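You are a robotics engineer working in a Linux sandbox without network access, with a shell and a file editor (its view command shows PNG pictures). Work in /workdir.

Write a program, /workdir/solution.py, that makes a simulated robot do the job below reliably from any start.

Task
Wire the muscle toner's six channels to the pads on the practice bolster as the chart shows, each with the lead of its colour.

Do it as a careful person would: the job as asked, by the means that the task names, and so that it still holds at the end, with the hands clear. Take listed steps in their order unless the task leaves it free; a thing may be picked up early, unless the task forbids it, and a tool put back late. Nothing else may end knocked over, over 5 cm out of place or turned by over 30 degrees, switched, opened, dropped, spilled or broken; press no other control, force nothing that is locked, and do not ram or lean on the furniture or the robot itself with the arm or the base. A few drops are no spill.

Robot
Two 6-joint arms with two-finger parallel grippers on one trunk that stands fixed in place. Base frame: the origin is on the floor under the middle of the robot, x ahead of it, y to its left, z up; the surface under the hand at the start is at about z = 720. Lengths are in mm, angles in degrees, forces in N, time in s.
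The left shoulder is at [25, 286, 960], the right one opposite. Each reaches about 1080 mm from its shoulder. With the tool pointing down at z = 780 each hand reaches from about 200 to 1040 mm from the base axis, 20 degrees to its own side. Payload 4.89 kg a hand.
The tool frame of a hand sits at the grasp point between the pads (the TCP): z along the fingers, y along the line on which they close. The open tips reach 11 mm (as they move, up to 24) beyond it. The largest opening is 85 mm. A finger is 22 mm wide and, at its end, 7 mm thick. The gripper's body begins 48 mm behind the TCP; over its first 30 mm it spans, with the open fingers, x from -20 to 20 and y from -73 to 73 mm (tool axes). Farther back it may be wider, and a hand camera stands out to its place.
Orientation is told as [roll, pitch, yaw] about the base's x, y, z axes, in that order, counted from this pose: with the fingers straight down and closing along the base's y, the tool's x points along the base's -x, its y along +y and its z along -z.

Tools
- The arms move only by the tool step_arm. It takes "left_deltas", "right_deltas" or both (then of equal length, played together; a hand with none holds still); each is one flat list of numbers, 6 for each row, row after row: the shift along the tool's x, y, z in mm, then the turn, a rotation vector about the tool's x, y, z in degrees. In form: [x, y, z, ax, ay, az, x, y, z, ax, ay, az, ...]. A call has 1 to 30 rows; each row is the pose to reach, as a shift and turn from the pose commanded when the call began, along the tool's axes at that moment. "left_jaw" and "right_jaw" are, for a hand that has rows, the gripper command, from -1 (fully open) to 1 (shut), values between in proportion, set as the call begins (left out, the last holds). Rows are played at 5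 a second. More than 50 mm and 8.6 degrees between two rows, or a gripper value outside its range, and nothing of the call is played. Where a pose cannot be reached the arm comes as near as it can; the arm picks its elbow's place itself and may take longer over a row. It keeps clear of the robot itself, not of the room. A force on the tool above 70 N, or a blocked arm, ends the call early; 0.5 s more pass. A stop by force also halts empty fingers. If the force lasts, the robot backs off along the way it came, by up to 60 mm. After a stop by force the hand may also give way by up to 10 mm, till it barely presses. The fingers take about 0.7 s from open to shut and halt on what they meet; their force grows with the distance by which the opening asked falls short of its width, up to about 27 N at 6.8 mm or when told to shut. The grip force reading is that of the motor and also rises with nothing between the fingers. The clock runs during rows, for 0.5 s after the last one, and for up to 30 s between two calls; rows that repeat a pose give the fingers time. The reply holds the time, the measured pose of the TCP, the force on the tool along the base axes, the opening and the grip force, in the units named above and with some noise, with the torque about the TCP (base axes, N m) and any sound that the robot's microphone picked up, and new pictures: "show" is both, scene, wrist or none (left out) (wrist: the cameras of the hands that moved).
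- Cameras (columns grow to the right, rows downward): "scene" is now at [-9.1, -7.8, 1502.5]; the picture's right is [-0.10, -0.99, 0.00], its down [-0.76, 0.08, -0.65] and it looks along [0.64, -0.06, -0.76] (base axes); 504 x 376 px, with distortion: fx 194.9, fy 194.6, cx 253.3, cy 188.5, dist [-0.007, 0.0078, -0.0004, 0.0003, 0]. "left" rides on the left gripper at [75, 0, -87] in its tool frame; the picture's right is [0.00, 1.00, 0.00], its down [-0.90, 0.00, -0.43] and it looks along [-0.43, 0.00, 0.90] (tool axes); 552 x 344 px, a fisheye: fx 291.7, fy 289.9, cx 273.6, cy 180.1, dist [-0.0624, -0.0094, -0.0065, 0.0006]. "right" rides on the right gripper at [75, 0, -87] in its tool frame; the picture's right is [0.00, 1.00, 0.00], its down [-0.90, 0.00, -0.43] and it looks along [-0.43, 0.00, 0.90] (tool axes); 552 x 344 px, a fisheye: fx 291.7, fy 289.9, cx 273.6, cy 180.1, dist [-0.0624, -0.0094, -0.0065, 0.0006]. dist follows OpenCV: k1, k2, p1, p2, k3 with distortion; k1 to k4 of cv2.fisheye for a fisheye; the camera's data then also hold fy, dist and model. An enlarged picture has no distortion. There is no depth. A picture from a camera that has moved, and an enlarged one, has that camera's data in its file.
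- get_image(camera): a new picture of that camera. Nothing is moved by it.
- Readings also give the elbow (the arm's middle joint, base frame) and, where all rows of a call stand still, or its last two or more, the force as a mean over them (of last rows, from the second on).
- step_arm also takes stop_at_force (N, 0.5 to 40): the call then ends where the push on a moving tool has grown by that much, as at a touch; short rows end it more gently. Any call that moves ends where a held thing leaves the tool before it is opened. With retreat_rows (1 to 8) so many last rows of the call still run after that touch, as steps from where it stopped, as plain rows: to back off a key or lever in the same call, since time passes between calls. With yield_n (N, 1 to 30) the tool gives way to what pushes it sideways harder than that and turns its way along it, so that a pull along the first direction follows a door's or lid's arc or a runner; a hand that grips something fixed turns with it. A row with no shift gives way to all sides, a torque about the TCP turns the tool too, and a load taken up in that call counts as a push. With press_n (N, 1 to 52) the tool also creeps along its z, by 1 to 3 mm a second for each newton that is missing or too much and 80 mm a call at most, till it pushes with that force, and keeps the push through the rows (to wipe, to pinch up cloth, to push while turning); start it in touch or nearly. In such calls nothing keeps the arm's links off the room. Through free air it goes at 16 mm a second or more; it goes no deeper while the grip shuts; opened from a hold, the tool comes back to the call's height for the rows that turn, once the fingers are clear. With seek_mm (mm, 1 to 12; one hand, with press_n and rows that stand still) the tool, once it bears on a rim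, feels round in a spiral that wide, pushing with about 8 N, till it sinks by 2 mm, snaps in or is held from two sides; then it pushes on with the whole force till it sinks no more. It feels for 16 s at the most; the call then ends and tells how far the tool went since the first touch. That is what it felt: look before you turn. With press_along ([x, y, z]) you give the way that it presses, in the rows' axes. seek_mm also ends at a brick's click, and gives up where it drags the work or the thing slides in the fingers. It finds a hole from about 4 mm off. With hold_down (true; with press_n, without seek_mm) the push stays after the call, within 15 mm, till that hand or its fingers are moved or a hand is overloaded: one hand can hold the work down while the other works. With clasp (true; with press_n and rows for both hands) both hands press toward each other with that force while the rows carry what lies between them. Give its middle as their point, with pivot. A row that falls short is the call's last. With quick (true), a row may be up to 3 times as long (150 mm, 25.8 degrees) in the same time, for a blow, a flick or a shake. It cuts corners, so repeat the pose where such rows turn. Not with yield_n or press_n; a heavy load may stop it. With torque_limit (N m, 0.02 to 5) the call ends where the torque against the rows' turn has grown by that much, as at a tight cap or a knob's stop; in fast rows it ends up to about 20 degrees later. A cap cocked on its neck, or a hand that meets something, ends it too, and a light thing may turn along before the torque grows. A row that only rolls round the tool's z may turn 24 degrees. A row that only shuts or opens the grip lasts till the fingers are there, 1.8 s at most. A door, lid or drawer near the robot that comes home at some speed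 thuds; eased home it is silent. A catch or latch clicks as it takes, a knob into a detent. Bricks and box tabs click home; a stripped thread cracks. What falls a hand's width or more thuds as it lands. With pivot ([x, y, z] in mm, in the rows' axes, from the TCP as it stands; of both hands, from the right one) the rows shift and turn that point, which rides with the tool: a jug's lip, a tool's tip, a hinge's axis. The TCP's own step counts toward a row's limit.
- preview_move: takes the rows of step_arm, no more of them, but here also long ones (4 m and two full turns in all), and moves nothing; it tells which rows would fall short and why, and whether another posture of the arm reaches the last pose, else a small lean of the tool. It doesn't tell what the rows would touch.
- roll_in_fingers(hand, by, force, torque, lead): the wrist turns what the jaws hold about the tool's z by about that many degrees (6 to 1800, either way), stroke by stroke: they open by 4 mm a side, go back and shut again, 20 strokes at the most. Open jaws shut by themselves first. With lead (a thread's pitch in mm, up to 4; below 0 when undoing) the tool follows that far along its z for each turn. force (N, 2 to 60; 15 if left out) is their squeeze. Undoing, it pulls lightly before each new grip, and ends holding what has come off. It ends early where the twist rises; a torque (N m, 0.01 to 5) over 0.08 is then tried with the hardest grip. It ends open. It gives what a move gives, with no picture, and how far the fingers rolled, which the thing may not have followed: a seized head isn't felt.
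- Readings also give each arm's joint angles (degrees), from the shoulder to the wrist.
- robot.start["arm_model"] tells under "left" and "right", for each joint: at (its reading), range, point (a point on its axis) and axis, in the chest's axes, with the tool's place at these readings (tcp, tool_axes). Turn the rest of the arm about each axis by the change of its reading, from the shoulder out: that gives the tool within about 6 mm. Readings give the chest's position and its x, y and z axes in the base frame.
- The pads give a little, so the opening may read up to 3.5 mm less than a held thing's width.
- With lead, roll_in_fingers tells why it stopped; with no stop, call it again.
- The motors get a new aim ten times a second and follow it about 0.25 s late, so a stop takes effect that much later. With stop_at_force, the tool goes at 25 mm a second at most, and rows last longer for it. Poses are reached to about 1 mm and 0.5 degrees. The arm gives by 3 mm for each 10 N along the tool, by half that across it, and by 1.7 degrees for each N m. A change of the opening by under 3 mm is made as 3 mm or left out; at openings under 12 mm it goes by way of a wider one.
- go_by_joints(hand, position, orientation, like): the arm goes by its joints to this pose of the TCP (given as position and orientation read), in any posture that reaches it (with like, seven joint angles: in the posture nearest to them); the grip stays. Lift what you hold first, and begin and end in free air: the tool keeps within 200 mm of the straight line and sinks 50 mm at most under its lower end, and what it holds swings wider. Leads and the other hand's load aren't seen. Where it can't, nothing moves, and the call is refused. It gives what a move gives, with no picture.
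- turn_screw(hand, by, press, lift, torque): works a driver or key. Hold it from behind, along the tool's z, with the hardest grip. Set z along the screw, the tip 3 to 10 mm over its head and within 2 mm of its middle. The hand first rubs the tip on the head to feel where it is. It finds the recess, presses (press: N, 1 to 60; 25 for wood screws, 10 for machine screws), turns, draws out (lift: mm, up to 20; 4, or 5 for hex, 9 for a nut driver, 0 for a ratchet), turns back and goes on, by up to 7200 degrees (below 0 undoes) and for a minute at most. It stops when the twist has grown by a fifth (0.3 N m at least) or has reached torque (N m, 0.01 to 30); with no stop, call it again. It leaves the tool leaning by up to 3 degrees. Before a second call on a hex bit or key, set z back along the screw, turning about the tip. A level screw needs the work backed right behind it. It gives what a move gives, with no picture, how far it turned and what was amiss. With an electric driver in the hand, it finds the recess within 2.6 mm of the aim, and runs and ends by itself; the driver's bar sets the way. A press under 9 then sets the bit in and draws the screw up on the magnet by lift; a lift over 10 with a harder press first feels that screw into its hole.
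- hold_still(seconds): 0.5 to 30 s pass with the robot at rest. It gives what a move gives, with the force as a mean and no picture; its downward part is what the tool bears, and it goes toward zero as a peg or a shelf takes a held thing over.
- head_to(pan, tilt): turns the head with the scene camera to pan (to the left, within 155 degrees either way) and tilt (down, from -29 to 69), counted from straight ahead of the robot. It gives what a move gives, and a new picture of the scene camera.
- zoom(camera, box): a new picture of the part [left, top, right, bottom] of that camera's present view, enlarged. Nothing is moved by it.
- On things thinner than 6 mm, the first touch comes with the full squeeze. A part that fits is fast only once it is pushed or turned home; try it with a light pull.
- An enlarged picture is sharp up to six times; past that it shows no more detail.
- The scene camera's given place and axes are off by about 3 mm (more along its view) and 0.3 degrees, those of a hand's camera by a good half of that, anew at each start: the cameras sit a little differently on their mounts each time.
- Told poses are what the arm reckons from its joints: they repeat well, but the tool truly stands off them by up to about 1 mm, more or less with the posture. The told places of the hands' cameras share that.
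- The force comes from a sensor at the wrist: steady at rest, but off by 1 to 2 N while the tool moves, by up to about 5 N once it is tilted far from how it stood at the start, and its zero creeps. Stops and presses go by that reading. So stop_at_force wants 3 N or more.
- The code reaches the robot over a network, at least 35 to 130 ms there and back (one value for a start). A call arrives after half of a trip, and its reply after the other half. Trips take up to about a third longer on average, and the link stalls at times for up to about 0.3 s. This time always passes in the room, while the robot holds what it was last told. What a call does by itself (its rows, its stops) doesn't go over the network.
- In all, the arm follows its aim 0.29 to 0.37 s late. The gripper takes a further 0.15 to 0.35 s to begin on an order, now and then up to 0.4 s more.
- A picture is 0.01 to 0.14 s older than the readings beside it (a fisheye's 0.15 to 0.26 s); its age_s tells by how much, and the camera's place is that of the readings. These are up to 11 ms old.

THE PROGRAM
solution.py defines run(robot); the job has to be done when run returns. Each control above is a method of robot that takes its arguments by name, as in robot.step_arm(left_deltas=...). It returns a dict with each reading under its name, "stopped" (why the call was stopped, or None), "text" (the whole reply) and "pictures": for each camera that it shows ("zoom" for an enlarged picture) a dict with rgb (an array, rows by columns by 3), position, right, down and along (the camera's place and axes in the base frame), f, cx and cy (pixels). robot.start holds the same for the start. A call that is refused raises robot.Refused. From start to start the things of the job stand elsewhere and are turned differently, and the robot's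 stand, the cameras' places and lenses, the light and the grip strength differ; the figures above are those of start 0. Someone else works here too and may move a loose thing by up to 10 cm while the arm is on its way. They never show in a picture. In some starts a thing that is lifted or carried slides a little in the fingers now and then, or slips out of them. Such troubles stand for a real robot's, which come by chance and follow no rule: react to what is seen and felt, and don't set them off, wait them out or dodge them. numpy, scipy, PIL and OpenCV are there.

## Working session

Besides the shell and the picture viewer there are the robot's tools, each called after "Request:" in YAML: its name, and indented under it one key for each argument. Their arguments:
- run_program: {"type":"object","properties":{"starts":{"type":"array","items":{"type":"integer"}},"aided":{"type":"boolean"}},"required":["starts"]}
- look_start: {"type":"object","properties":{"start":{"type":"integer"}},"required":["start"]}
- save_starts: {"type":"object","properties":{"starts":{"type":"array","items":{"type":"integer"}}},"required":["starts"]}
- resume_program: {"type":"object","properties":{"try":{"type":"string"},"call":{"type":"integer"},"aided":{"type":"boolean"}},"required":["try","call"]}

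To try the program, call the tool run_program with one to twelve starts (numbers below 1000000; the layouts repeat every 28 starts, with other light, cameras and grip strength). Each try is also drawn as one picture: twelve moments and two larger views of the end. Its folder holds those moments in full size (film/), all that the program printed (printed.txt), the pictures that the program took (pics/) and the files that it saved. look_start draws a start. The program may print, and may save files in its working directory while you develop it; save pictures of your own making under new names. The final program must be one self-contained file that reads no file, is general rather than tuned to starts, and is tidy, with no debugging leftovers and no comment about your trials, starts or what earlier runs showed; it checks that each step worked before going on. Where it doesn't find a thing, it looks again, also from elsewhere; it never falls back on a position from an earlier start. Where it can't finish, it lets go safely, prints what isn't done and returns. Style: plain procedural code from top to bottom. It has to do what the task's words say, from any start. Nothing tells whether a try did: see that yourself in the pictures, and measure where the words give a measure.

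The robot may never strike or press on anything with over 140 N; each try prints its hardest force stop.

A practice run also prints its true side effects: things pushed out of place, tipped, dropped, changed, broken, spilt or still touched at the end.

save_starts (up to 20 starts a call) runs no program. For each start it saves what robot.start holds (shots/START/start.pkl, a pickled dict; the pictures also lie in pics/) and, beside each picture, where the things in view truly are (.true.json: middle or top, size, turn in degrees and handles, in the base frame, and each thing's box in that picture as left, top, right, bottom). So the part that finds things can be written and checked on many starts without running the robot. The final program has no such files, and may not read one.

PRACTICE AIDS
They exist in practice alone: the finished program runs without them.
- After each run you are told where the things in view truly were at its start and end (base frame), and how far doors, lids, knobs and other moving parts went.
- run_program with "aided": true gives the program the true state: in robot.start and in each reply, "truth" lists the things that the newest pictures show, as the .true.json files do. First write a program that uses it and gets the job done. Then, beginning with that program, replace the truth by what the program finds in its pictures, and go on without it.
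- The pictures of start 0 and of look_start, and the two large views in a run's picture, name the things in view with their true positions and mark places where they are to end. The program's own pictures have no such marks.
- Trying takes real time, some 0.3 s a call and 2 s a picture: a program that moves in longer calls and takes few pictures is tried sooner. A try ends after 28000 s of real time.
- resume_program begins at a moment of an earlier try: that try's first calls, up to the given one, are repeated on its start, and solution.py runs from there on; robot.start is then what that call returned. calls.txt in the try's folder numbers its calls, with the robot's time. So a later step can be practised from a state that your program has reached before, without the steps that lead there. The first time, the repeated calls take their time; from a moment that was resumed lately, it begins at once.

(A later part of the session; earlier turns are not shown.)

```bash
cd /workdir; sed -n 800,1160p solution.py
```

```text
            break
        seen = max(plugs, key=lambda other: other.score - length(other.place - plug.place) / 120)
        if length(seen.place - plug.place) < 35 and abs(wrap(seen.heading - plug.heading)) < 30:
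            return seen, min((-5, -2, -8, 1, -11), key=lambda along: clutter(pic, masks, seen, along) + abs(along + 5) / 400)
        plug = seen
        if not can_take(hand, plug):
            break
    raise Trouble(f"the {plug.colour} plug is not where it was")


def search(colour):
    """Look for a plug that the head's camera has missed, with the left hand's camera from several places."""
    for spot in ((110, -120), (110, 180), (330, 150), (250, 430)):
        position, axes = to_base(job.mat.pose, (*spot, 240)), tool_axes(job.mat.pose[2])
        if reaches("left", position, axes) and hand_room(position, axes) > 30:
            travel({"left": (position, axes)}, rest=2)
            pic = picture("left")
            plugs = loose_plugs(pic, lead_masks(pic), colour, position, 500, 1.0)
            if plugs:
                return plugs[0]
    return None


def pinch(hand, thing, along, thickness):
    """Take a plug or a cord as deep between the fingers as the table and the cords on it allow."""
    low, axes = grasp_stance(thing, along)
    touch = min(3.5 + 2 * job.failures[thing.colour], 9)
    travel({hand: (low + 20 * UP, axes)}, step=25, stop_at_force=10)
    move({hand: (low + 5.5 * UP, axes)}, step=5, rest=0, stop_at_force=touch)
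    set_jaws(hand, 16)
    shift(hand, (low[2] - 6 - stance_of(hand)[0][2]) * UP, rows=4, rest=0, stop_at_force=touch)
    raised = stance_of(hand)[0][2] - low[2]
    shift(hand, 1.5 * UP, rest=0)
    set_jaws(hand, 0)
    position, axes = stance_of(hand)
    lying = thing.place + max(np.clip(raised, -2, 2), raised - 2) * UP
    offset = axes.T @ (lying - position) * (1, 0, 1)
    if opening(hand) < thickness:
        raise Trouble(f"the {thing.colour} lead did not come between the fingers")
    job.held[hand] = SimpleNamespace(colour=thing.colour, heading=thing.heading, offset=offset, thickness=thickness)
    carry(hand, (position + 30 * UP, axes), step=15, rest=0, stop_at_force=SNAG)


def pick(hand, plug):
    """Take a plug by its barrel; False if the grip has caught a cord as well."""
    pinch(hand, *look_closely(hand, plug), 10)
    return opening(hand) < 13.5


def carry(hand, stance, step=35.0, **options):
    """Move a hand that holds a lead, and make sure that it still holds it; if it is stopped, go back a little."""
    start = stance_of(hand)[0]
    free = move({hand: stance}, step=step, **options)
    if not free:
        back = start - stance_of(hand)[0]
        shift(hand, back * 20 / max(length(back), 20), rows=2, rest=3)
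    check_grip(hand)
    if not free or length(stance_of(hand)[0] - stance[0]) > 15:
        raise Trouble(f"the {hand} hand was held up on its way")


def check_grip(hand):
    grip = job.held[hand]
    if opening(hand) < 0.8 * grip.thickness:
        job.held[hand] = None
        raise Trouble(f"the {grip.colour} lead has slipped out of the fingers")


def plug_place(hand):
    position, axes = stance_of(hand)
    return position + axes @ job.held[hand].offset


def holding(hand, place, heading, toward=None, tilt=0.0):
    """The stance that puts the held plug at a place, the fingers leant toward a heading as far as the reach demands."""
    if toward is None:
        toward = heading_of(place - job.arms[hand].point[0])
    for lean in range(0, 81, 5):
        axes = tool_axes(heading, lean * unit(toward - 90)) @ Rotation.from_euler("y", -tilt, degrees=True).as_matrix()
        if reaches(hand, place - axes @ job.held[hand].offset, axes):
            return place - axes @ job.held[hand].offset, axes
    raise Trouble(f"the {hand} hand cannot reach a place")


def put_down(hand, spot, heading):
    """Lay the held plug on the table at a spot and leave it there."""
    here = plug_place(hand)
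    height = 45 + 90 * (room_round(np.linspace(here, spot + 45 * UP, 30)).min() < 60)
    if here[2] < TABLE + height - 20:
        shift(hand, (TABLE + height - here[2]) * UP, rows=5, rest=0, stop_at_force=SNAG)
    carry(hand, holding(hand, spot + height * UP, heading), rest=0, stop_at_force=SNAG)
    carry(hand, holding(hand, spot + 22 * UP, heading))
    shift(hand, -20 * UP, rows=4, rest=0, stop_at_force=3.5)
    let_go(hand)


def let_go(hand):
    set_jaws(hand, 24)
    job.held[hand] = None
    shift(hand, -85 * stance_of(hand)[1][:, 2], rows=4, rest=0)


def pin_spot(pic, masks, other, middle, size):
    """Where a fingertip bears on another lead's cord alone, outside the held lead's loop; None if there is no such place."""
    points = grid(np.r_[middle[:2], TABLE + 3], (1, 0, 0), (0, 1, 0), size + 200, size + 200, 1.5)
    tops = {name: sample(pic, core_of(mask), points) for name, mask in masks.items()}
    off = distance_from((tops[other] > 0.9) & (cv2.blur(tops[other], (17, 17)) > 0.09), 1.5)
    clear = distance_from(loop_of(tops[job.held["left"].colour] > 0.3, 100, 1.5), 1.5)
    level = distance_from(cv2.blur(sum(tops.values()), (7, 7)) > 0.7, 1.5)
    away = length((points - plug_place("left"))[..., :2])
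    fit = ((off < 6.5) & (clear > 13) & (level > 10) & (away > 170)
           & (length(points - middle) < size / 2) & (room_to_edge(points) > 5))
    worth = away + 10 * np.minimum(clear, 24) + 6 * np.minimum(level, 20) - 25 * off
    for place in points[fit][np.argsort(-worth[fit])][::9]:
        spot = SimpleNamespace(place=place + 3 * UP, heading=job.mat.pose[2] + 90)
        stances = (place + FINGERTIP * UP, tool_axes(spot.heading)), outlook(spot, 40)
        if all(hand_room(*stance) > 12 and reaches("right", *stance, 12) for stance in stances):
            return spot
    return None


def pin_neighbour():
    """Keep the lead that is most entangled with the held one on the table, with the right fingertips on its cord."""
    shared = overlaps()[job.held["left"].colour]
    other = max(shared, key=shared.get)
    aim = shared[other] > 40 and pin_spot(job.view, job.masks, other, plug_place("left"), 1100)
    if aim:
        position, axes = stance_of("left")
        if position[1] < CLEAR_OF_RIGHT_ARM:
            carry("left", (np.array([position[0], CLEAR_OF_RIGHT_ARM, position[2] + 20]), axes), rest=0, stop_at_force=SNAG)
        pic, masks = look_from_above("right", *outlook(aim, 40))
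        spot = pin_spot(pic, masks, other, aim.place, 110)
        if spot and not hold_down((spot.place + (FINGERTIP - 3) * UP, tool_axes(spot.heading)), PINNING_FORCE, 0):
            shift("right", -3 * UP)


def hoist():
    """Draw the held lead up clear of the others, well inside the table's edge and wide of the right elbow."""
    heading = job.held["left"].heading
    here = plug_place("left") * (1, 1, 0) + TABLE * UP
    here += max(to_device(job.mat, here)[1] - TABLE_RIGHT + 150, 0) * unit(job.mat.pose[2] + 90)
    away = (here - job.now["right_elbow"] - (0, 135, 0)) * (1, 1, 0)
    here += max(255 / length(away) - 1, 0) * away
    for height, turned in ((120, heading), (450, heading), (LEAD_LENGTH + 10, job.toner.pose[2] + 90)):
        carry("left", holding("left", here + height * UP, turned), rest=0, stop_at_force=SNAG)


def trail(colour, lane):
    """Lower the hoisted lead onto a lane that far before the bolster, drawing it out toward its socket in the toner."""
    heading = job.toner.pose[2] + 90
    socket = max((seat(job.toner, colour, back) for back in range(70, 140, 10)), key=lambda place: min(room_round(place), 83))
    far = to_device(job.bolster, socket - (LEAD_LENGTH + 30) * unit(heading))[1]
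    spot = clear_spot(to_base(job.bolster.pose, (-lane, min(far, 370), 0)), colour)
    along = unit(heading_of(socket - spot))
    carry("left", holding("left", spot + 50 * along + (LEAD_LENGTH - 10) * UP, heading), stop_at_force=SNAG)
    park("right")
    carry("left", holding("left", spot + 60 * along + (LEAD_LENGTH - 42) * UP, heading), step=1.5, rest=0)
    carry("left", holding("left", spot + 200 * along + (LEAD_LENGTH - 100) * UP, heading), step=15, rest=0)
    carry("left", holding("left", socket + 90 * UP, heading), step=30, rest=0)


def draw_out(colour, plug):
    """Pinch a lead's cord near an end whose plug cannot be taken or seen, and lift that end over to a clear spot."""
    anchors = [seat(device, colour) for device in seated_in(colour)]
    holds = [hold for hold in find_cord(job.view, job.masks, colour, to_base(job.mat.pose, (300, 60, 0)), 1300)
             if can_take("left", hold) and room_round(hold.place) > 45 and room_to_edge(hold.place) > 10
             and (plug is None or length(hold.place - plug.place) < 220)]
    if not holds:
        raise Trouble(f"the {colour} lead is not seen where it can be taken")
    holds.sort(key=lambda hold: abs(length(hold.place - plug.place) - 80) if plug
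               else -sum(length(hold.place - anchor) for anchor in anchors))
    aim = holds[job.failures[colour] // 2 % min(len(holds), 3)]
    holds = [hold for hold in find_cord(*look_from_above("left", *outlook(aim)), colour, aim.place, 150)
             if abs(np.cos(np.radians(hold.heading - aim.heading))) > 0.75 and can_take("left", hold)]
    if not holds:
        raise Trouble(f"the {colour} cord is not where it was")
    hold = min(holds, key=lambda hold: length(hold.place - aim.place))
    hold.heading = aim.heading + wrap(2 * (hold.heading - aim.heading)) / 2
    pinch("left", hold, 0, 0.8)
    end = min(length(hold.place - plug.place) + 20, 200) if plug else 200
    tether = max([LEAD_LENGTH - 150 - 1.5 * end] + [length(hold.place - anchor) for anchor in anchors])
    spot = clear_spot(to_base(job.bolster.pose, (-80, 230, 0)), colour, tether)
    ways = unit(heading_of(seat(job.toner, colour) - spot) + np.array([0, 30, -30, 60, -60, 90, -90]))
    goal = max(spot + 0.7 * end * ways, key=lambda place: min(room_round(place), room_to_edge(place) + 30, 50))
    aloft = max(end + 30, 120) * UP
    for place in (hold.place + 40 * ways[0] + aloft, spot + 0.2 * (goal - spot) + aloft, goal + 55 * UP):
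        carry("left", holding("left", place, hold.heading), rest=0, stop_at_force=SNAG - 2)
    let_go("left")


# ---------------------------------------------------------------- holding the devices

def pressing(hand, point, turn, lean=60):
    """The stance in which a hand, leant far over, has the lower edge of its fingertips on a point."""
    toward = heading_of(point - job.arms[hand].point[0]) + turn
    axes = tool_axes(toward + 180, lean * unit(toward - 90))
    return point - axes @ (-11, 0, FINGERTIP), axes


def holding_down(device, along, nearer=0.0):
    """Where the right hand holds a device, as near to a hole as the left hand and the chart allow; None if out of reach."""
    if device is job.bolster:
        spots = [((35, min(along + 138, 115), 69), 35)]
    else:
        spots = [((65, u + nearer, 93), turn) for u in np.linspace(min(along + 150, 126), 126, 8) for turn in (20, 8)]
        spots.append(((35, 128 + nearer, 93), 8))
    stances = [pressing("right", to_base(device.pose, spot), turn) for spot, turn in spots]
    return max((stance for stance in stances if reaches("right", *stance, 15)), default=None,
               key=lambda stance: min(room_to_chart(wrist_place("right", *stance)), 85))


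def toner_out_of_reach():
    """By how much the toner has to come along its row before the right hand can hold it."""
    return next((nearer for nearer in range(0, 100, 2) if holding_down(job.toner, 126, nearer)), 100)


def draw_toner(by):
    """Hook the left fingertips over the toner's far end and draw it toward the right hand."""
    along = unit(job.toner.pose[2] - 90)
    hooks = [pressing("left", to_base(job.toner.pose, (inward, -167, 77)), -15, 48) for inward in range(70, 10, -10)]
    position, axes = next((hook for hook in hooks if reaches("left", *hook, 18)), hooks[-1])
    travel({"left": (position + 60 * UP - 110 * axes[:, 2], axes)}, jaws={"left": 0}, rest=0)
    travel({"left": (position + 30 * UP, axes)}, step=25)
    move({"left": (position, axes)}, step=10, stop_at_force=6)
    if not shift("left", 30 * along, rows=6, rest=0, stop_at_force=6):
        shift("left", (by + 11) * along - 2 * UP, rows=8, stop_at_force=35)
    shift("left", 12 * UP - 6 * along, rest=0)
    lift_off("left")


def hold_down(stance, force, jaws):
    """Press the right fingers on a thing, so that it does not slide; tells whether the push has built up."""
    position, axes = stance
    if length(stance_of("right")[0] - position) > 150:
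        travel({"right": (position + 50 * UP - 110 * axes[:, 2], axes)}, rest=0)
    travel({"right": (position + 15 * UP, axes)}, step=20, rest=2, jaws={"right": jaws})
    if shift("right", -28 * UP, rows=6, rest=0, stop_at_force=5):
        raise Trouble("the right fingers found nothing to press on")
    for _ in range(3):
        for push in sorted({min(force, 30), force}):
            shift("right", np.zeros(3), rest=6, press_n=push, press_along=(-UP @ axes).tolist(), hold_down=True)
        if force_on("right")[2] > 0.75 * force:
            return True
    return False


def steady(device, colour):
    """Hold a device down near a lead's hole; False if the right hand cannot reach it."""
    stance = holding_down(device, hole_of(device, colour)[1])
    if stance and not hold_down(stance, HOLDING_FORCE, 10):
        raise Trouble(f"the right hand could not hold the {device.name} down")
    return stance is not None


def lift_off(hand):
    shift(hand, 45 * UP, rows=3, rest=0)
    shift(hand, 35 * UP - 110 * stance_of(hand)[1][:, 2], rows=4, rest=0)


# ---------------------------------------------------------------- plugging in

def refit(device):
    """Find a device exactly from the left hand, which hovers before it; False if it stands somewhere else by now."""
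    pic = picture("left")
    hidden = cv2.dilate(sum(colour_masks(pic).values()), None, iterations=2)
    cv2.fillPoly(hidden, [FINGERS_IN_VIEW], 1)
    image = np.where(hidden > 0, np.nan, brightness(pic))
    near, score = fit_device(pic, image, device, device.pose, (17, 17, 5), 4)
    far, rival = fit_device(pic, image, device, device.pose, (110, 110, 15), 5)
    if max(score, rival) < 0.22:
        raise Trouble(f"the {device.name} is not where it was")
    device.pose = far if rival > score + 0.03 else near
    return device.pose is near


def before(device, back, up=0.0, aside=0.0, tilt=0.0):
    """The stance that has the held plug that far before, above and beside its seat, with its pin raised by an angle."""
    grip = job.held["left"]
    _, axes = holding("left", seat(device, grip.colour, -5, 50), device.pose[2], device.pose[2] + 90, tilt)
    return seat(device, grip.colour, back, up) + aside * unit(device.pose[2] - 90) - axes @ grip.offset, axes


def approach(device):
    """Bring the held plug before a device, far enough from the row's first hole to see all of it, and find it exactly."""
    aside = max(0, -22 - hole_of(device, job.held["left"].colour)[1]) if device is job.toner else 0
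    for _ in range(3):
        carry("left", before(device, 35, 80, aside), rest=2)
        if refit(device):
            return
    raise Trouble(f"the {device.name} could not be made out")


def slot_view(ahead):
    """An enlarged picture of what lies that far ahead of the held plug's middle, seen between the fingers."""
    middle = plug_place("left") - ahead * stance_of("left")[1][:, 0]
    return enlarged("left", picture("left"), box_round(middle, 26))


def barrel_front(pic):
    """The top of the held barrel's round front in a picture from the left hand."""
    grip, axes = job.held["left"], stance_of("left")[1]
    points = grid(plug_place("left") - axes @ (BARREL - 4, 0, RADIUS), axes[:, 1], -axes[:, 0], 25, 40, 0.2)
    hue = LEADS[grip.colour] - np.mean(LEADS[grip.colour])
    rgb = sample(pic, pic["rgb"], points)
    vivid = np.sqrt(np.clip(rgb @ hue / (hue @ hue), 0.8 * (rgb.max(2) > 240), 0.8))
    ahead, aside = np.mgrid[-50:16, -40:41] * 0.2
    off = np.hypot(aside, np.maximum(ahead + 5.7, 0))
    inside, rim = (off > 3) & (off < 5.7), (off > 5.9) & (off < 7.5) & (ahead > -5.7)
    scores = cv2.matchTemplate(np.float32(vivid), np.float32(inside / inside.sum() - rim / rim.sum()), cv2.TM_CCORR)
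    _, score, _, (column, row) = cv2.minMaxLoc(scores)
    if score < 0.18:
        raise Trouble(f"the {grip.colour} plug is not seen in the fingers")
    return points[row + 50, column + 40]


def pin_showing(pic, front):
    """How much of the pin shows beyond the barrel's front against a dark ground."""
    axes = stance_of("left")[1]
    strip = sample(pic, brightness(pic), grid(front - 7.5 * axes[:, 0], axes[:, 1], -axes[:, 0], 8, 14, 0.2))
    contrast = strip[:, 15:26].mean(1) - np.minimum(strip[:, :8].mean(1), strip[:, -8:].mean(1))
    return 0.5 + 0.2 * np.cumsum(contrast - 0.3).argmax()


def measure_grip(device):
    """See how the plug sits in the fingers: the further its pin hangs down, the less of it shows beyond the barrel."""
    grip, axes = job.held["left"], before(device, 0)[1]
    hole = hole_of(device, grip.colour)
    dark = hole + ((0, -21.5 * np.sign(hole[1]), 4) if device is job.toner else (-10, 0, -30))
    carry("left", (to_base(device.pose, dark) - axes @ (grip.offset + (-50, 0, 31)), axes), step=15, rest=2)
    pic = slot_view(18)
    front = barrel_front(pic)
    pin = pin_showing(pic, front)
    tilt = (8.6 - pin) / 0.35 if pin > 1 else 32.0
    grip.tilt = max(tilt, -12) if abs(tilt) > 4 else 0.0
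    sin, cos = np.sin(np.radians(grip.tilt)), np.cos(np.radians(grip.tilt))
    raised = max(0, 15 * sin - 5 * cos, -24 * sin)
    position, axes = stance_of("left")
    grip.offset = (front - position) @ axes + (BARREL * cos + RADIUS * sin + raised, 0, RADIUS * cos - BARREL * sin - raised)


def find_hole(pic, device, hole):
    """Where the dark hole lies that is expected at a point of a device's front."""
    points = grid(hole, unit(device.pose[2] - 90), UP, 22, 22, 0.2)
    face = cv2.GaussianBlur(sample(pic, brightness(pic), points), (0, 0), 3)
    spokes = [(int(round(18 * np.sin(t))), int(round(18 * np.cos(t)))) for t in np.radians(np.arange(0, 360, 45))]
    core = cv2.GaussianBlur(face, (0, 0), 4)
    contrast = np.sort([np.roll(face, spoke, (0, 1)) for spoke in spokes], 0)[1] - core
    contrast = contrast[18:-18, 18:-18]
    row, column = np.unravel_index(contrast.argmax(), contrast.shape)
    if contrast.max() < 0.15:
        return hole
    return on_plane(pic, project(pic, points[row + 18, column + 18]), hole, UP)


def steer(place):
    """Shift the held plug to a place, to within a millimetre, unless it touches something on the way."""
    for _ in range(3):
        error = place - plug_place("left")
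        if length(error) > 0.7 and length(force_on("left") - job.held["left"].load) < 4:
            shift("left", error, rows=int(length(error) / 5) + 1, stop_at_force=8)
```

```bash
cd /workdir; sed -n 1160,1540p solution.py
```

```text
def start_plug(device):
    """Bring the pin level before its hole and feel it in until it meets the catch; returns the hole's place or None."""
    grip, inward = job.held["left"], unit(device.pose[2])
    carry("left", before(device, 22), step=8, rest=2, stop_at_force=10)
    hole = find_hole(slot_view(30), device, to_base(device.pose, hole_of(device, grip.colour)))
    if grip.tilt:
        carry("left", before(device, 26, tilt=grip.tilt), rest=2, stop_at_force=10)
    job.snapped, grip.load = False, force_on("left")
    for width, up in ((3, 0), (4, 3), (4, -3)):
        steer(hole - (TIP + 8) * inward + up * UP)
        shift("left", np.zeros(3), press_n=10, seek_mm=width, press_along=(inward @ stance_of("left")[1]).tolist())
        check_grip("left")
        tip = plug_place("left") + TIP * inward - hole
        if job.snapped or (tip @ inward > 2.5 and "sank" in (job.now["stopped"] or "")):
            return hole
        shift("left", -11 * inward, rows=2, rest=2)
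    return None


def push_on(device, hole, force, give, rocking=()):
    """Push a started plug, yielding to its sides, until it snaps in, bears a force or has given by a length.

    Returns whether the fingers met any resistance.
    """
    grip, inward, rocking = job.held["left"], unit(device.pose[2]), list(rocking)
    limit, met = plug_place("left") @ inward + 14, False
    for _ in range(25):
        position, axes = stance_of("left")
        felt = force_on("left") - grip.load
        push, depth = -felt @ inward, plug_place("left") @ inward
        if push > 4 and not met:
            limit, met = depth + give, True
        at_front = (position + axes @ (-11, 0, FINGERTIP) - hole) @ inward > 0
        if job.snapped or (push > force and not rocking) or depth > limit or at_front:
            break
        shift("left", rocking.pop(0) if push > force else 2.5 * inward + 0.15 * (felt + push * inward))
    for _ in range(4):
        felt = force_on("left") - grip.load
        if length(felt) > 8:
            shift("left", felt / 6)
    return met


def grip_anew(device, place, along, deep, width):
    """Open the fingers round a plug whose pin rests in a hole, and close them upright at another place along it."""
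    grip, axes = job.held["left"], before(device, 0)[1]
    grip.offset = np.array([along, grip.offset[1], deep])
    set_jaws("left", 18)
    move({"left": (place - axes @ grip.offset, axes)}, step=10, rest=2)
    grip.load = force_on("left")
    set_jaws("left", width)


def tap_home(device, hole):
    """Give the plug's shoulder short, brisk pushes, against which a device that slides under a slow one stands."""
    set_jaws("left", 9.5)
    for _ in range(3):
        if not job.snapped and push_on(device, hole, 4, 0):
            row = np.r_[unit(device.pose[2]) @ stance_of("left")[1], 0, 0, 0]
            call("step_arm", left_deltas=np.outer((-26, -26, 13, 13, 0, 0), row).ravel().tolist())


def push_home(device, hole, steadied):
    """Push a plug home by its barrel or else from behind, where it is free to line up; if it stays out, take it again."""
    place, side = plug_place("left") * (1, 1, 0) + hole[2] * UP, unit(device.pose[2] - 90)
    push_on(device, hole, 28, 4.5 if steadied else 2.5)
    if not job.snapped:
        grip_anew(device, place, -29, 14, 5)
        rocking = [-3 * UP, 6 * UP, -3 * UP, 1.5 * side, -3 * side, 1.5 * side]
        if push_on(device, hole, PUSHING_FORCE, 7 if steadied else 0.5, rocking) and not job.snapped:
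            tap_home(device, hole)
            place = plug_place("left") * (1, 1, 0) + hole[2] * UP
    if not job.snapped:
        grip_anew(device, place, -10, 18, 0)
        check_grip("left")


def plug_in(device):
    """Plug the lead that the left hand holds into a device until it is heard to snap in, the right hand holding it down."""
    colour = job.held["left"].colour
    for _ in range(3):
        approach(device)
        measure_grip(device)
        steadied = steady(device, colour)
        hole = start_plug(device)
        if hole is not None:
            push_home(device, hole, steadied)
        if job.snapped:
            job.seated.add((colour, device.name))
            let_go("left")
        else:
            shift("left", -30 * unit(device.pose[2]), rows=3)
        if steadied:
            lift_off("right")
        if job.snapped:
            return
    raise Trouble(f"the {colour} plug did not snap into the {device.name}")


def unplug(colour):
    """Take a lead's plug straight out of the toner again."""
    job.held["left"] = SimpleNamespace(colour=colour, heading=job.toner.pose[2], offset=np.array([-7.0, 0, 19]), thickness=10)
    set_jaws("left", 20)
    approach(job.toner)
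    carry("left", before(job.toner, 0, 35), step=15)
    steadied = steady(job.toner, colour)
    carry("left", before(job.toner, 0), step=8, rest=2, stop_at_force=8)
    set_jaws("left", 0)
    shift("left", -40 * unit(job.toner.pose[2]), rows=20)
    if steadied:
        lift_off("right")
    check_grip("left")
    job.seated.remove((colour, "toner"))
    carry("left", before(job.toner, 70, 90), rest=0, stop_at_force=SNAG)


# ---------------------------------------------------------------- the job

def lies_in_front(colour, width):
    """Whether a stretch of a lead lies in a strip of this width before the bolster, where the next leads are laid."""
    lane = to_base(job.bolster.pose, grid(np.array([-85, 0, 0]), (0, 1, 0), (1, 0, 0), width, 150, 2.0))
    return sample(job.view, core_of(job.masks[colour]), lane).sum() > 50


def can_reach(plug):
    return plug is not None and any(can_take(hand, plug) for hand in HANDS)


def difficulty(plug):
    if not can_reach(plug):
        return 15
    awkward = not can_take("left", plug) or grasp_stance(plug)[1][2, 2] > -0.99
    return 30 * clutter(job.view, job.masks, plug) + 3 * awkward + to_device(job.mat, plug.place)[0] / 100 - 4 * plug.score


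def tangle(colour, shared):
    """How likely a lead is to drag others along; nil if it lies on top.

    What lies across a hoisted lead is tipped over to that lead's side, so of two woven leads the one
    nearer to the table's edge has to wait. An end that is not seen may hang over that edge.
    """
    cuts, (second, first) = len(pieces(colour)) - 1, sorted(shared.values())[-2:]
    if cuts == 0 or first < 40:
        return 0
    ends = [TABLE_RIGHT - to_device(job.mat, plug.place)[1] for plug in job.plugs if plug.colour == colour]
    inside = min(ends) if len(ends) == 2 else 0
    return 3 + min(cuts, 4) + min(second / 100, 10) + min(first / 500, 1) * max(170 - inside, 0) / 12


def hindrance(colour, waiting):
    """How much a lead, once wired, is in the way of those that are still waiting.

    The leads of the first sockets end just before the last pads, and those of the last sockets run across the first pads.
    """
    socket, pad = job.wiring[colour]
    return sum(5 * max(pad - job.wiring[other][0] - 2, 0) + 2 * max(socket - job.wiring[other][1] - 3, 0)
               for other in waiting if other != colour)


def cost_of(colour, waiting, shared):
    """A loose lead right before the bolster comes first, then a half-wired one, then one along the front or just moved."""
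    if seated_in(colour):
        return hindrance(colour, filter(seated_in, waiting)) + 4 * job.failures[colour] - 65
    if lies_in_front(colour, 300):
        return 5 * job.failures[colour] - 85
    sooner = colour == job.moved or lies_in_front(colour, 760)
    return tangle(colour, shared) + hindrance(colour, waiting) + (8 - 4 * sooner) * job.failures[colour] - 20 * sooner


def next_lead():
    """The colour to work on next and its best plug, if one is seen; None if nothing is left to try."""
    waiting = [colour for colour in LEADS if len(seated_in(colour)) < 2 and job.failures[colour] < ATTEMPTS]
    shared = overlaps()
    costs = {colour: cost_of(colour, waiting, shared[colour]) for colour in waiting}
    choices = [(colour, plug) for colour in waiting for plug in [p for p in job.plugs if p.colour == colour] or [None]]
    return min(choices, key=lambda choice: costs[choice[0]] + difficulty(choice[1]), default=None)


def lay_out(colour):
    """Trail the held lead up to the toner, until its other plug comes to lie between the bolster and the table's edge."""
    lane, middle = 72, to_base(job.bolster.pose, (-40, 170, 0))
    by_the_pads = to_base(job.bolster.pose, grid(np.array([20, 130, 0]), (0, 1, 0), (1, 0, 0), 200, 160, 2.0))
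    for change in (25, 15, 10, 0):
        trail(colour, lane)
        approach(job.toner)
        carry("left", before(job.toner, 25, 35), step=15, rest=8, stop_at_force=2 * SNAG)
        pic = enlarged("scene", picture("scene"), box_round(middle, 260))
        masks = lead_masks(pic)
        tails = loose_plugs(pic, masks, colour, middle, 500, 1.2)[:1]
        if not change or any(room_round(tail.place) > 33 and room_to_edge(tail.place) > 18 for tail in tails):
            return
        lane += change if sample(pic, core_of(masks[colour]), by_the_pads).sum() > 20 else -change
        carry("left", before(job.toner, 70, 90), rest=0)


def connect(plug):
    """Plug in one end of a lead, the toner's first.

    A plug that only the right hand reaches, or that comes up with another cord, is just moved to a better place.
    A loose lead is laid out first, unless it seems to be caught among the wired ones.
    """
    hand, colour = "left" if can_take("left", plug) else "right", plug.colour
    device = job.bolster if (colour, "toner") in job.seated else job.toner
    if not pick(hand, plug) or hand == "right":
        put_down(hand, clear_spot(plug.place + 100 * unit(plug.heading), colour), job.held[hand].heading)
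        return
    if seated_in(colour) or (job.failures[colour] % 2 and lies_in_front(colour, 300)):
        lifted = plug_place("left") + 100 * UP + 20 * unit(heading_of(seat(job.toner, colour) - plug.place))
        carry("left", holding("left", lifted, plug.heading), rest=0, stop_at_force=SNAG)
        carry("left", before(device, 70, 90), rest=0, stop_at_force=SNAG)
    else:
        pin_neighbour()
        hoist()
        lay_out(colour)
    plug_in(device)


def work_on(colour, plug):
    """Bring a lead one step further by its plug.

    Where that is hidden, hemmed in or keeps failing, the lead is laid out anew or moved by its cord.
    """
    plug = plug or search(colour)
    if can_reach(plug) and job.failures[colour] % 3 < 2:
        connect(plug)
    elif (colour, "toner") in job.seated and job.failures[colour] % 4 < 3:
        unplug(colour)
        lay_out(colour)
        plug_in(job.toner)
    else:
        draw_out(colour, plug)


def lay_aside(hand):
    """Put a held plug down so that its cord stays stretched out on the table."""
    colour = job.held[hand].colour
    park(*(other for other in HANDS if not job.held[other]))
    if seated_in(colour):
        put_down(hand, clear_spot(to_base(job.bolster.pose, (-80, 230, 0)), colour), job.bolster.pose[2] - 90)
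    else:
        put_down(hand, clear_spot(plug_place(hand), colour), job.toner.pose[2] + 90)


def back_out():
    """After a step has failed, take the hands off the devices and lay down what is held."""
    if job.held["left"] and room_round(plug_place("left")) < 50:
        shift("left", 30 * unit(heading_of(stance_of("left")[1][:, 0])), rows=3, rest=0, stop_at_force=2 * SNAG)
        shift("left", 70 * UP, rows=3, rest=0, stop_at_force=SNAG)
    if not job.held["right"] and stance_of("right")[1][2, 2] > -0.7 and stance_of("right")[0][2] < TABLE + 160:
        lift_off("right")
    for hand in HANDS:
        try:
            if job.held[hand]:
                lay_aside(hand)
        except (Trouble, job.robot.Refused):
            if job.held[hand]:
                drop = plug_place(hand)[2] - TABLE - 10
                shift(hand, -drop * UP, rows=int(abs(drop) / 25) + 1, rest=0, stop_at_force=4)
        if job.held[hand] or opening(hand) < 9 or stance_of(hand)[0][2] < TABLE + 100:
            let_go(hand)


def begin(robot):
    job.robot, job.now = robot, robot.start
    job.arms = {hand: arm_model(hand) for hand in HANDS}
    job.toner, job.bolster, job.chart, job.mat = toner_model(), bolster_model(), chart_model(), mat_model()
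    job.held, job.failures = dict.fromkeys(HANDS), dict.fromkeys(LEADS, 0)
    job.wiring, job.seated, job.moved, job.snapped = None, set(), None, False


def bring_toner_within_reach():
    """Draw the toner toward the right hand, by a little only, if that hand could not hold it where it stands."""
    places = []
    for _ in range(3):
        axes = tool_axes(job.toner.pose[2], 10 * unit(job.toner.pose[2]))
        travel({"left": (to_base(job.toner.pose, (-50, 20, 135)), axes)}, jaws={"left": 12}, rest=2)
        if refit(job.toner):
            places.append(job.toner.pose[:2])
            by = min(toner_out_of_reach() + 4, 34 - length(places[-1] - places[0]))
            if by < 5:
                return
            draw_toner(by)


def attempt(step, *arguments):
    """Take a step, and back out of it if it fails; tells whether it has worked."""
    try:
        step(*arguments)
        return True
    except (Trouble, job.robot.Refused) as trouble:
        print(f"Setback: {trouble}.")
        back_out()
        return False


def wire_up():
    """Work lead by lead. A round that seats no plug counts against its lead, until that has had its attempts."""
    park(*HANDS)
    survey()
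    if not job.seated and not holding_down(job.toner, 126, -20):
        attempt(bring_toner_within_reach)
        park("left")
    look_over_table()
    while choice := next_lead():
        (colour, plug), seated = choice, len(job.seated)
        job.moved = colour if attempt(work_on, colour, plug) else None
        park(*HANDS)
        look_over_table()
        job.failures[colour] += len(job.seated) <= seated


def report():
    missing = [f"the {colour} lead is not in the {name}" for colour in LEADS for name in ("toner", "bolster")
               if (colour, name) not in job.seated]
    print(f"Not done: {'; '.join(missing)}." if missing else "All six channels are wired as the chart shows.")


def run(robot):
    begin(robot)
    for _ in range(3):
        if attempt(wire_up):
            break
    report()
```

```bash
cd /workdir; cp solution.py dev/final_v2.py; rm -rf dev/src_v9; cp -r dev/src dev/src_v9; nproc; for d in runs/04[89]* runs/05[0-3]* runs/066*; do f=$(ls -tr $d/pics | head -1); echo $d $(stat -c %y $d/pics/$f | cut -c1-19) $(stat -c %y $d/printed.txt | cut -c1-19) $(tail -1 $d/calls.txt | cut -c1-40); done
```

```text
2
runs/048_start28 1970-01-01 00:00:00 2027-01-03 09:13:24 661 1495.8 s zoom
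runs/048_start35 1970-01-01 00:00:00 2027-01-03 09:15:27 725 1567.9 s zoom
runs/048_start38 1970-01-01 00:00:00 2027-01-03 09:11:22 612 1352.3 s zoom
runs/048_start44 1970-01-01 00:00:00 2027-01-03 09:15:02 640 1430.5 s zoom
runs/048_start45 1970-01-01 00:00:00 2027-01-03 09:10:42 625 1362.2 s zoom
runs/048_start47 1970-01-01 00:00:00 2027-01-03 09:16:15 691 1488.1 s zoom
runs/049_start29 1970-01-01 00:00:00 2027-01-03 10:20:33 648 1416.2 s zoom
runs/049_start31 1970-01-01 00:00:00 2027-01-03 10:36:42 903 1893.8 s zoom
runs/049_start32 1970-01-01 00:00:00 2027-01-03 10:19:48 664 1489.5 s zoom
runs/049_start33 1970-01-01 00:00:00 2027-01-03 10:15:33 639 1338.0 s zoom
runs/049_start34 1970-01-01 00:00:00 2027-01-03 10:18:33 663 1402.3 s zoom
runs/049_start36 1970-01-01 00:00:00 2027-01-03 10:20:46 652 1449.4 s zoom
runs/049_start37 1970-01-01 00:00:00 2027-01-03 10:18:24 634 1418.1 s zoom
runs/050_start32 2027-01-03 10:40:03 301 629.1 s step_arm
runs/051_start30 1970-01-01 00:00:00 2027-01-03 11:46:43 650 1472.3 s zoom
runs/051_start39 1970-01-01 00:00:00 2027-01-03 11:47:59 659 1451.9 s zoom
runs/051_start40 1970-01-01 00:00:00 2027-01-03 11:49:19 647 1398.2 s zoom
runs/051_start41 1970-01-01 00:00:00 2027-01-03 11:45:40 610 1326.5 s zoom
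runs/051_start42 1970-01-01 00:00:00 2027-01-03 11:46:04 653 1393.8 s zoom
runs/051_start43 1970-01-01 00:00:00 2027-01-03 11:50:31 650 1480.7 s zoom
runs/051_start59 1970-01-01 00:00:00 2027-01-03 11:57:39 811 1778.3 s zoom
runs/052_start46 1970-01-01 00:00:00 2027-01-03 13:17:58 631 1364.5 s zoom
runs/052_start58 1970-01-01 00:00:00 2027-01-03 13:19:29 653 1427.4 s zoom
runs/052_start68 1970-01-01 00:00:00 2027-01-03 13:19:49 661 1363.9 s zoom
runs/052_start69 1970-01-01 00:00:00 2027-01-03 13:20:15 645 1420.0 s zoom
runs/052_start70 1970-01-01 00:00:00 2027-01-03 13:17:32 603 1360.8 s zoom
runs/052_start87 1970-01-01 00:00:00 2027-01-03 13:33:59 780 1721.7 s zoom
runs/053_start20 1970-01-01 00:00:00 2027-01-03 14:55:01 751 1602.5 s zoom
runs/053_start21 1970-01-01 00:00:00 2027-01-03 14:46:12 654 1435.2 s zoom
runs/053_start22 1970-01-01 00:00:00 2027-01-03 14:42:37 634 1354.7 s zoom
runs/053_start23 1970-01-01 00:00:00 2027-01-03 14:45:20 688 1484.8 s zoom
runs/053_start24 1970-01-01 00:00:00 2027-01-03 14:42:25 711 1510.3 s zoom
runs/066_start48 1970-01-01 00:00:00 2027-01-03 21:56:42 628 1457.5 s zoom
runs/066_start51 1970-01-01 00:00:00 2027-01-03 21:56:47 661 1512.4 s zoom
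runs/066_start52 1970-01-01 00:00:00 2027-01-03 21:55:40 641 1481.8 s zoom
runs/066_start71 1970-01-01 00:00:00 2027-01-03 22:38:42 1024 2386.5 s zoom
runs/066_start72 1970-01-01 00:00:00 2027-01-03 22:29:24 926 1968.8 s zoom
runs/066_start74 1970-01-01 00:00:00 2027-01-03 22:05:46 713 1604.1 s zoom
ls: cannot access 'runs/050_start32/pics': No such file or directory
stat: cannot statx 'runs/050_start32/pics/': No such file or directory
```

```bash
cd /workdir; python -c "
import random
random.seed(20270104)
seen={25,26,27,15,24}; out=[]
while len(out)<7:
    n=random.randrange(1000,999999)
    if n%28 not in seen: seen.add(n%28); out.append((n,n%28))
print(out)"; cmp solution.py dev/final_v2.py && echo same
```

```text
[(729876, 0), (78964, 4), (585385, 17), (494111, 23), (215265, 1), (77319, 11), (608238, 22)]
same
```

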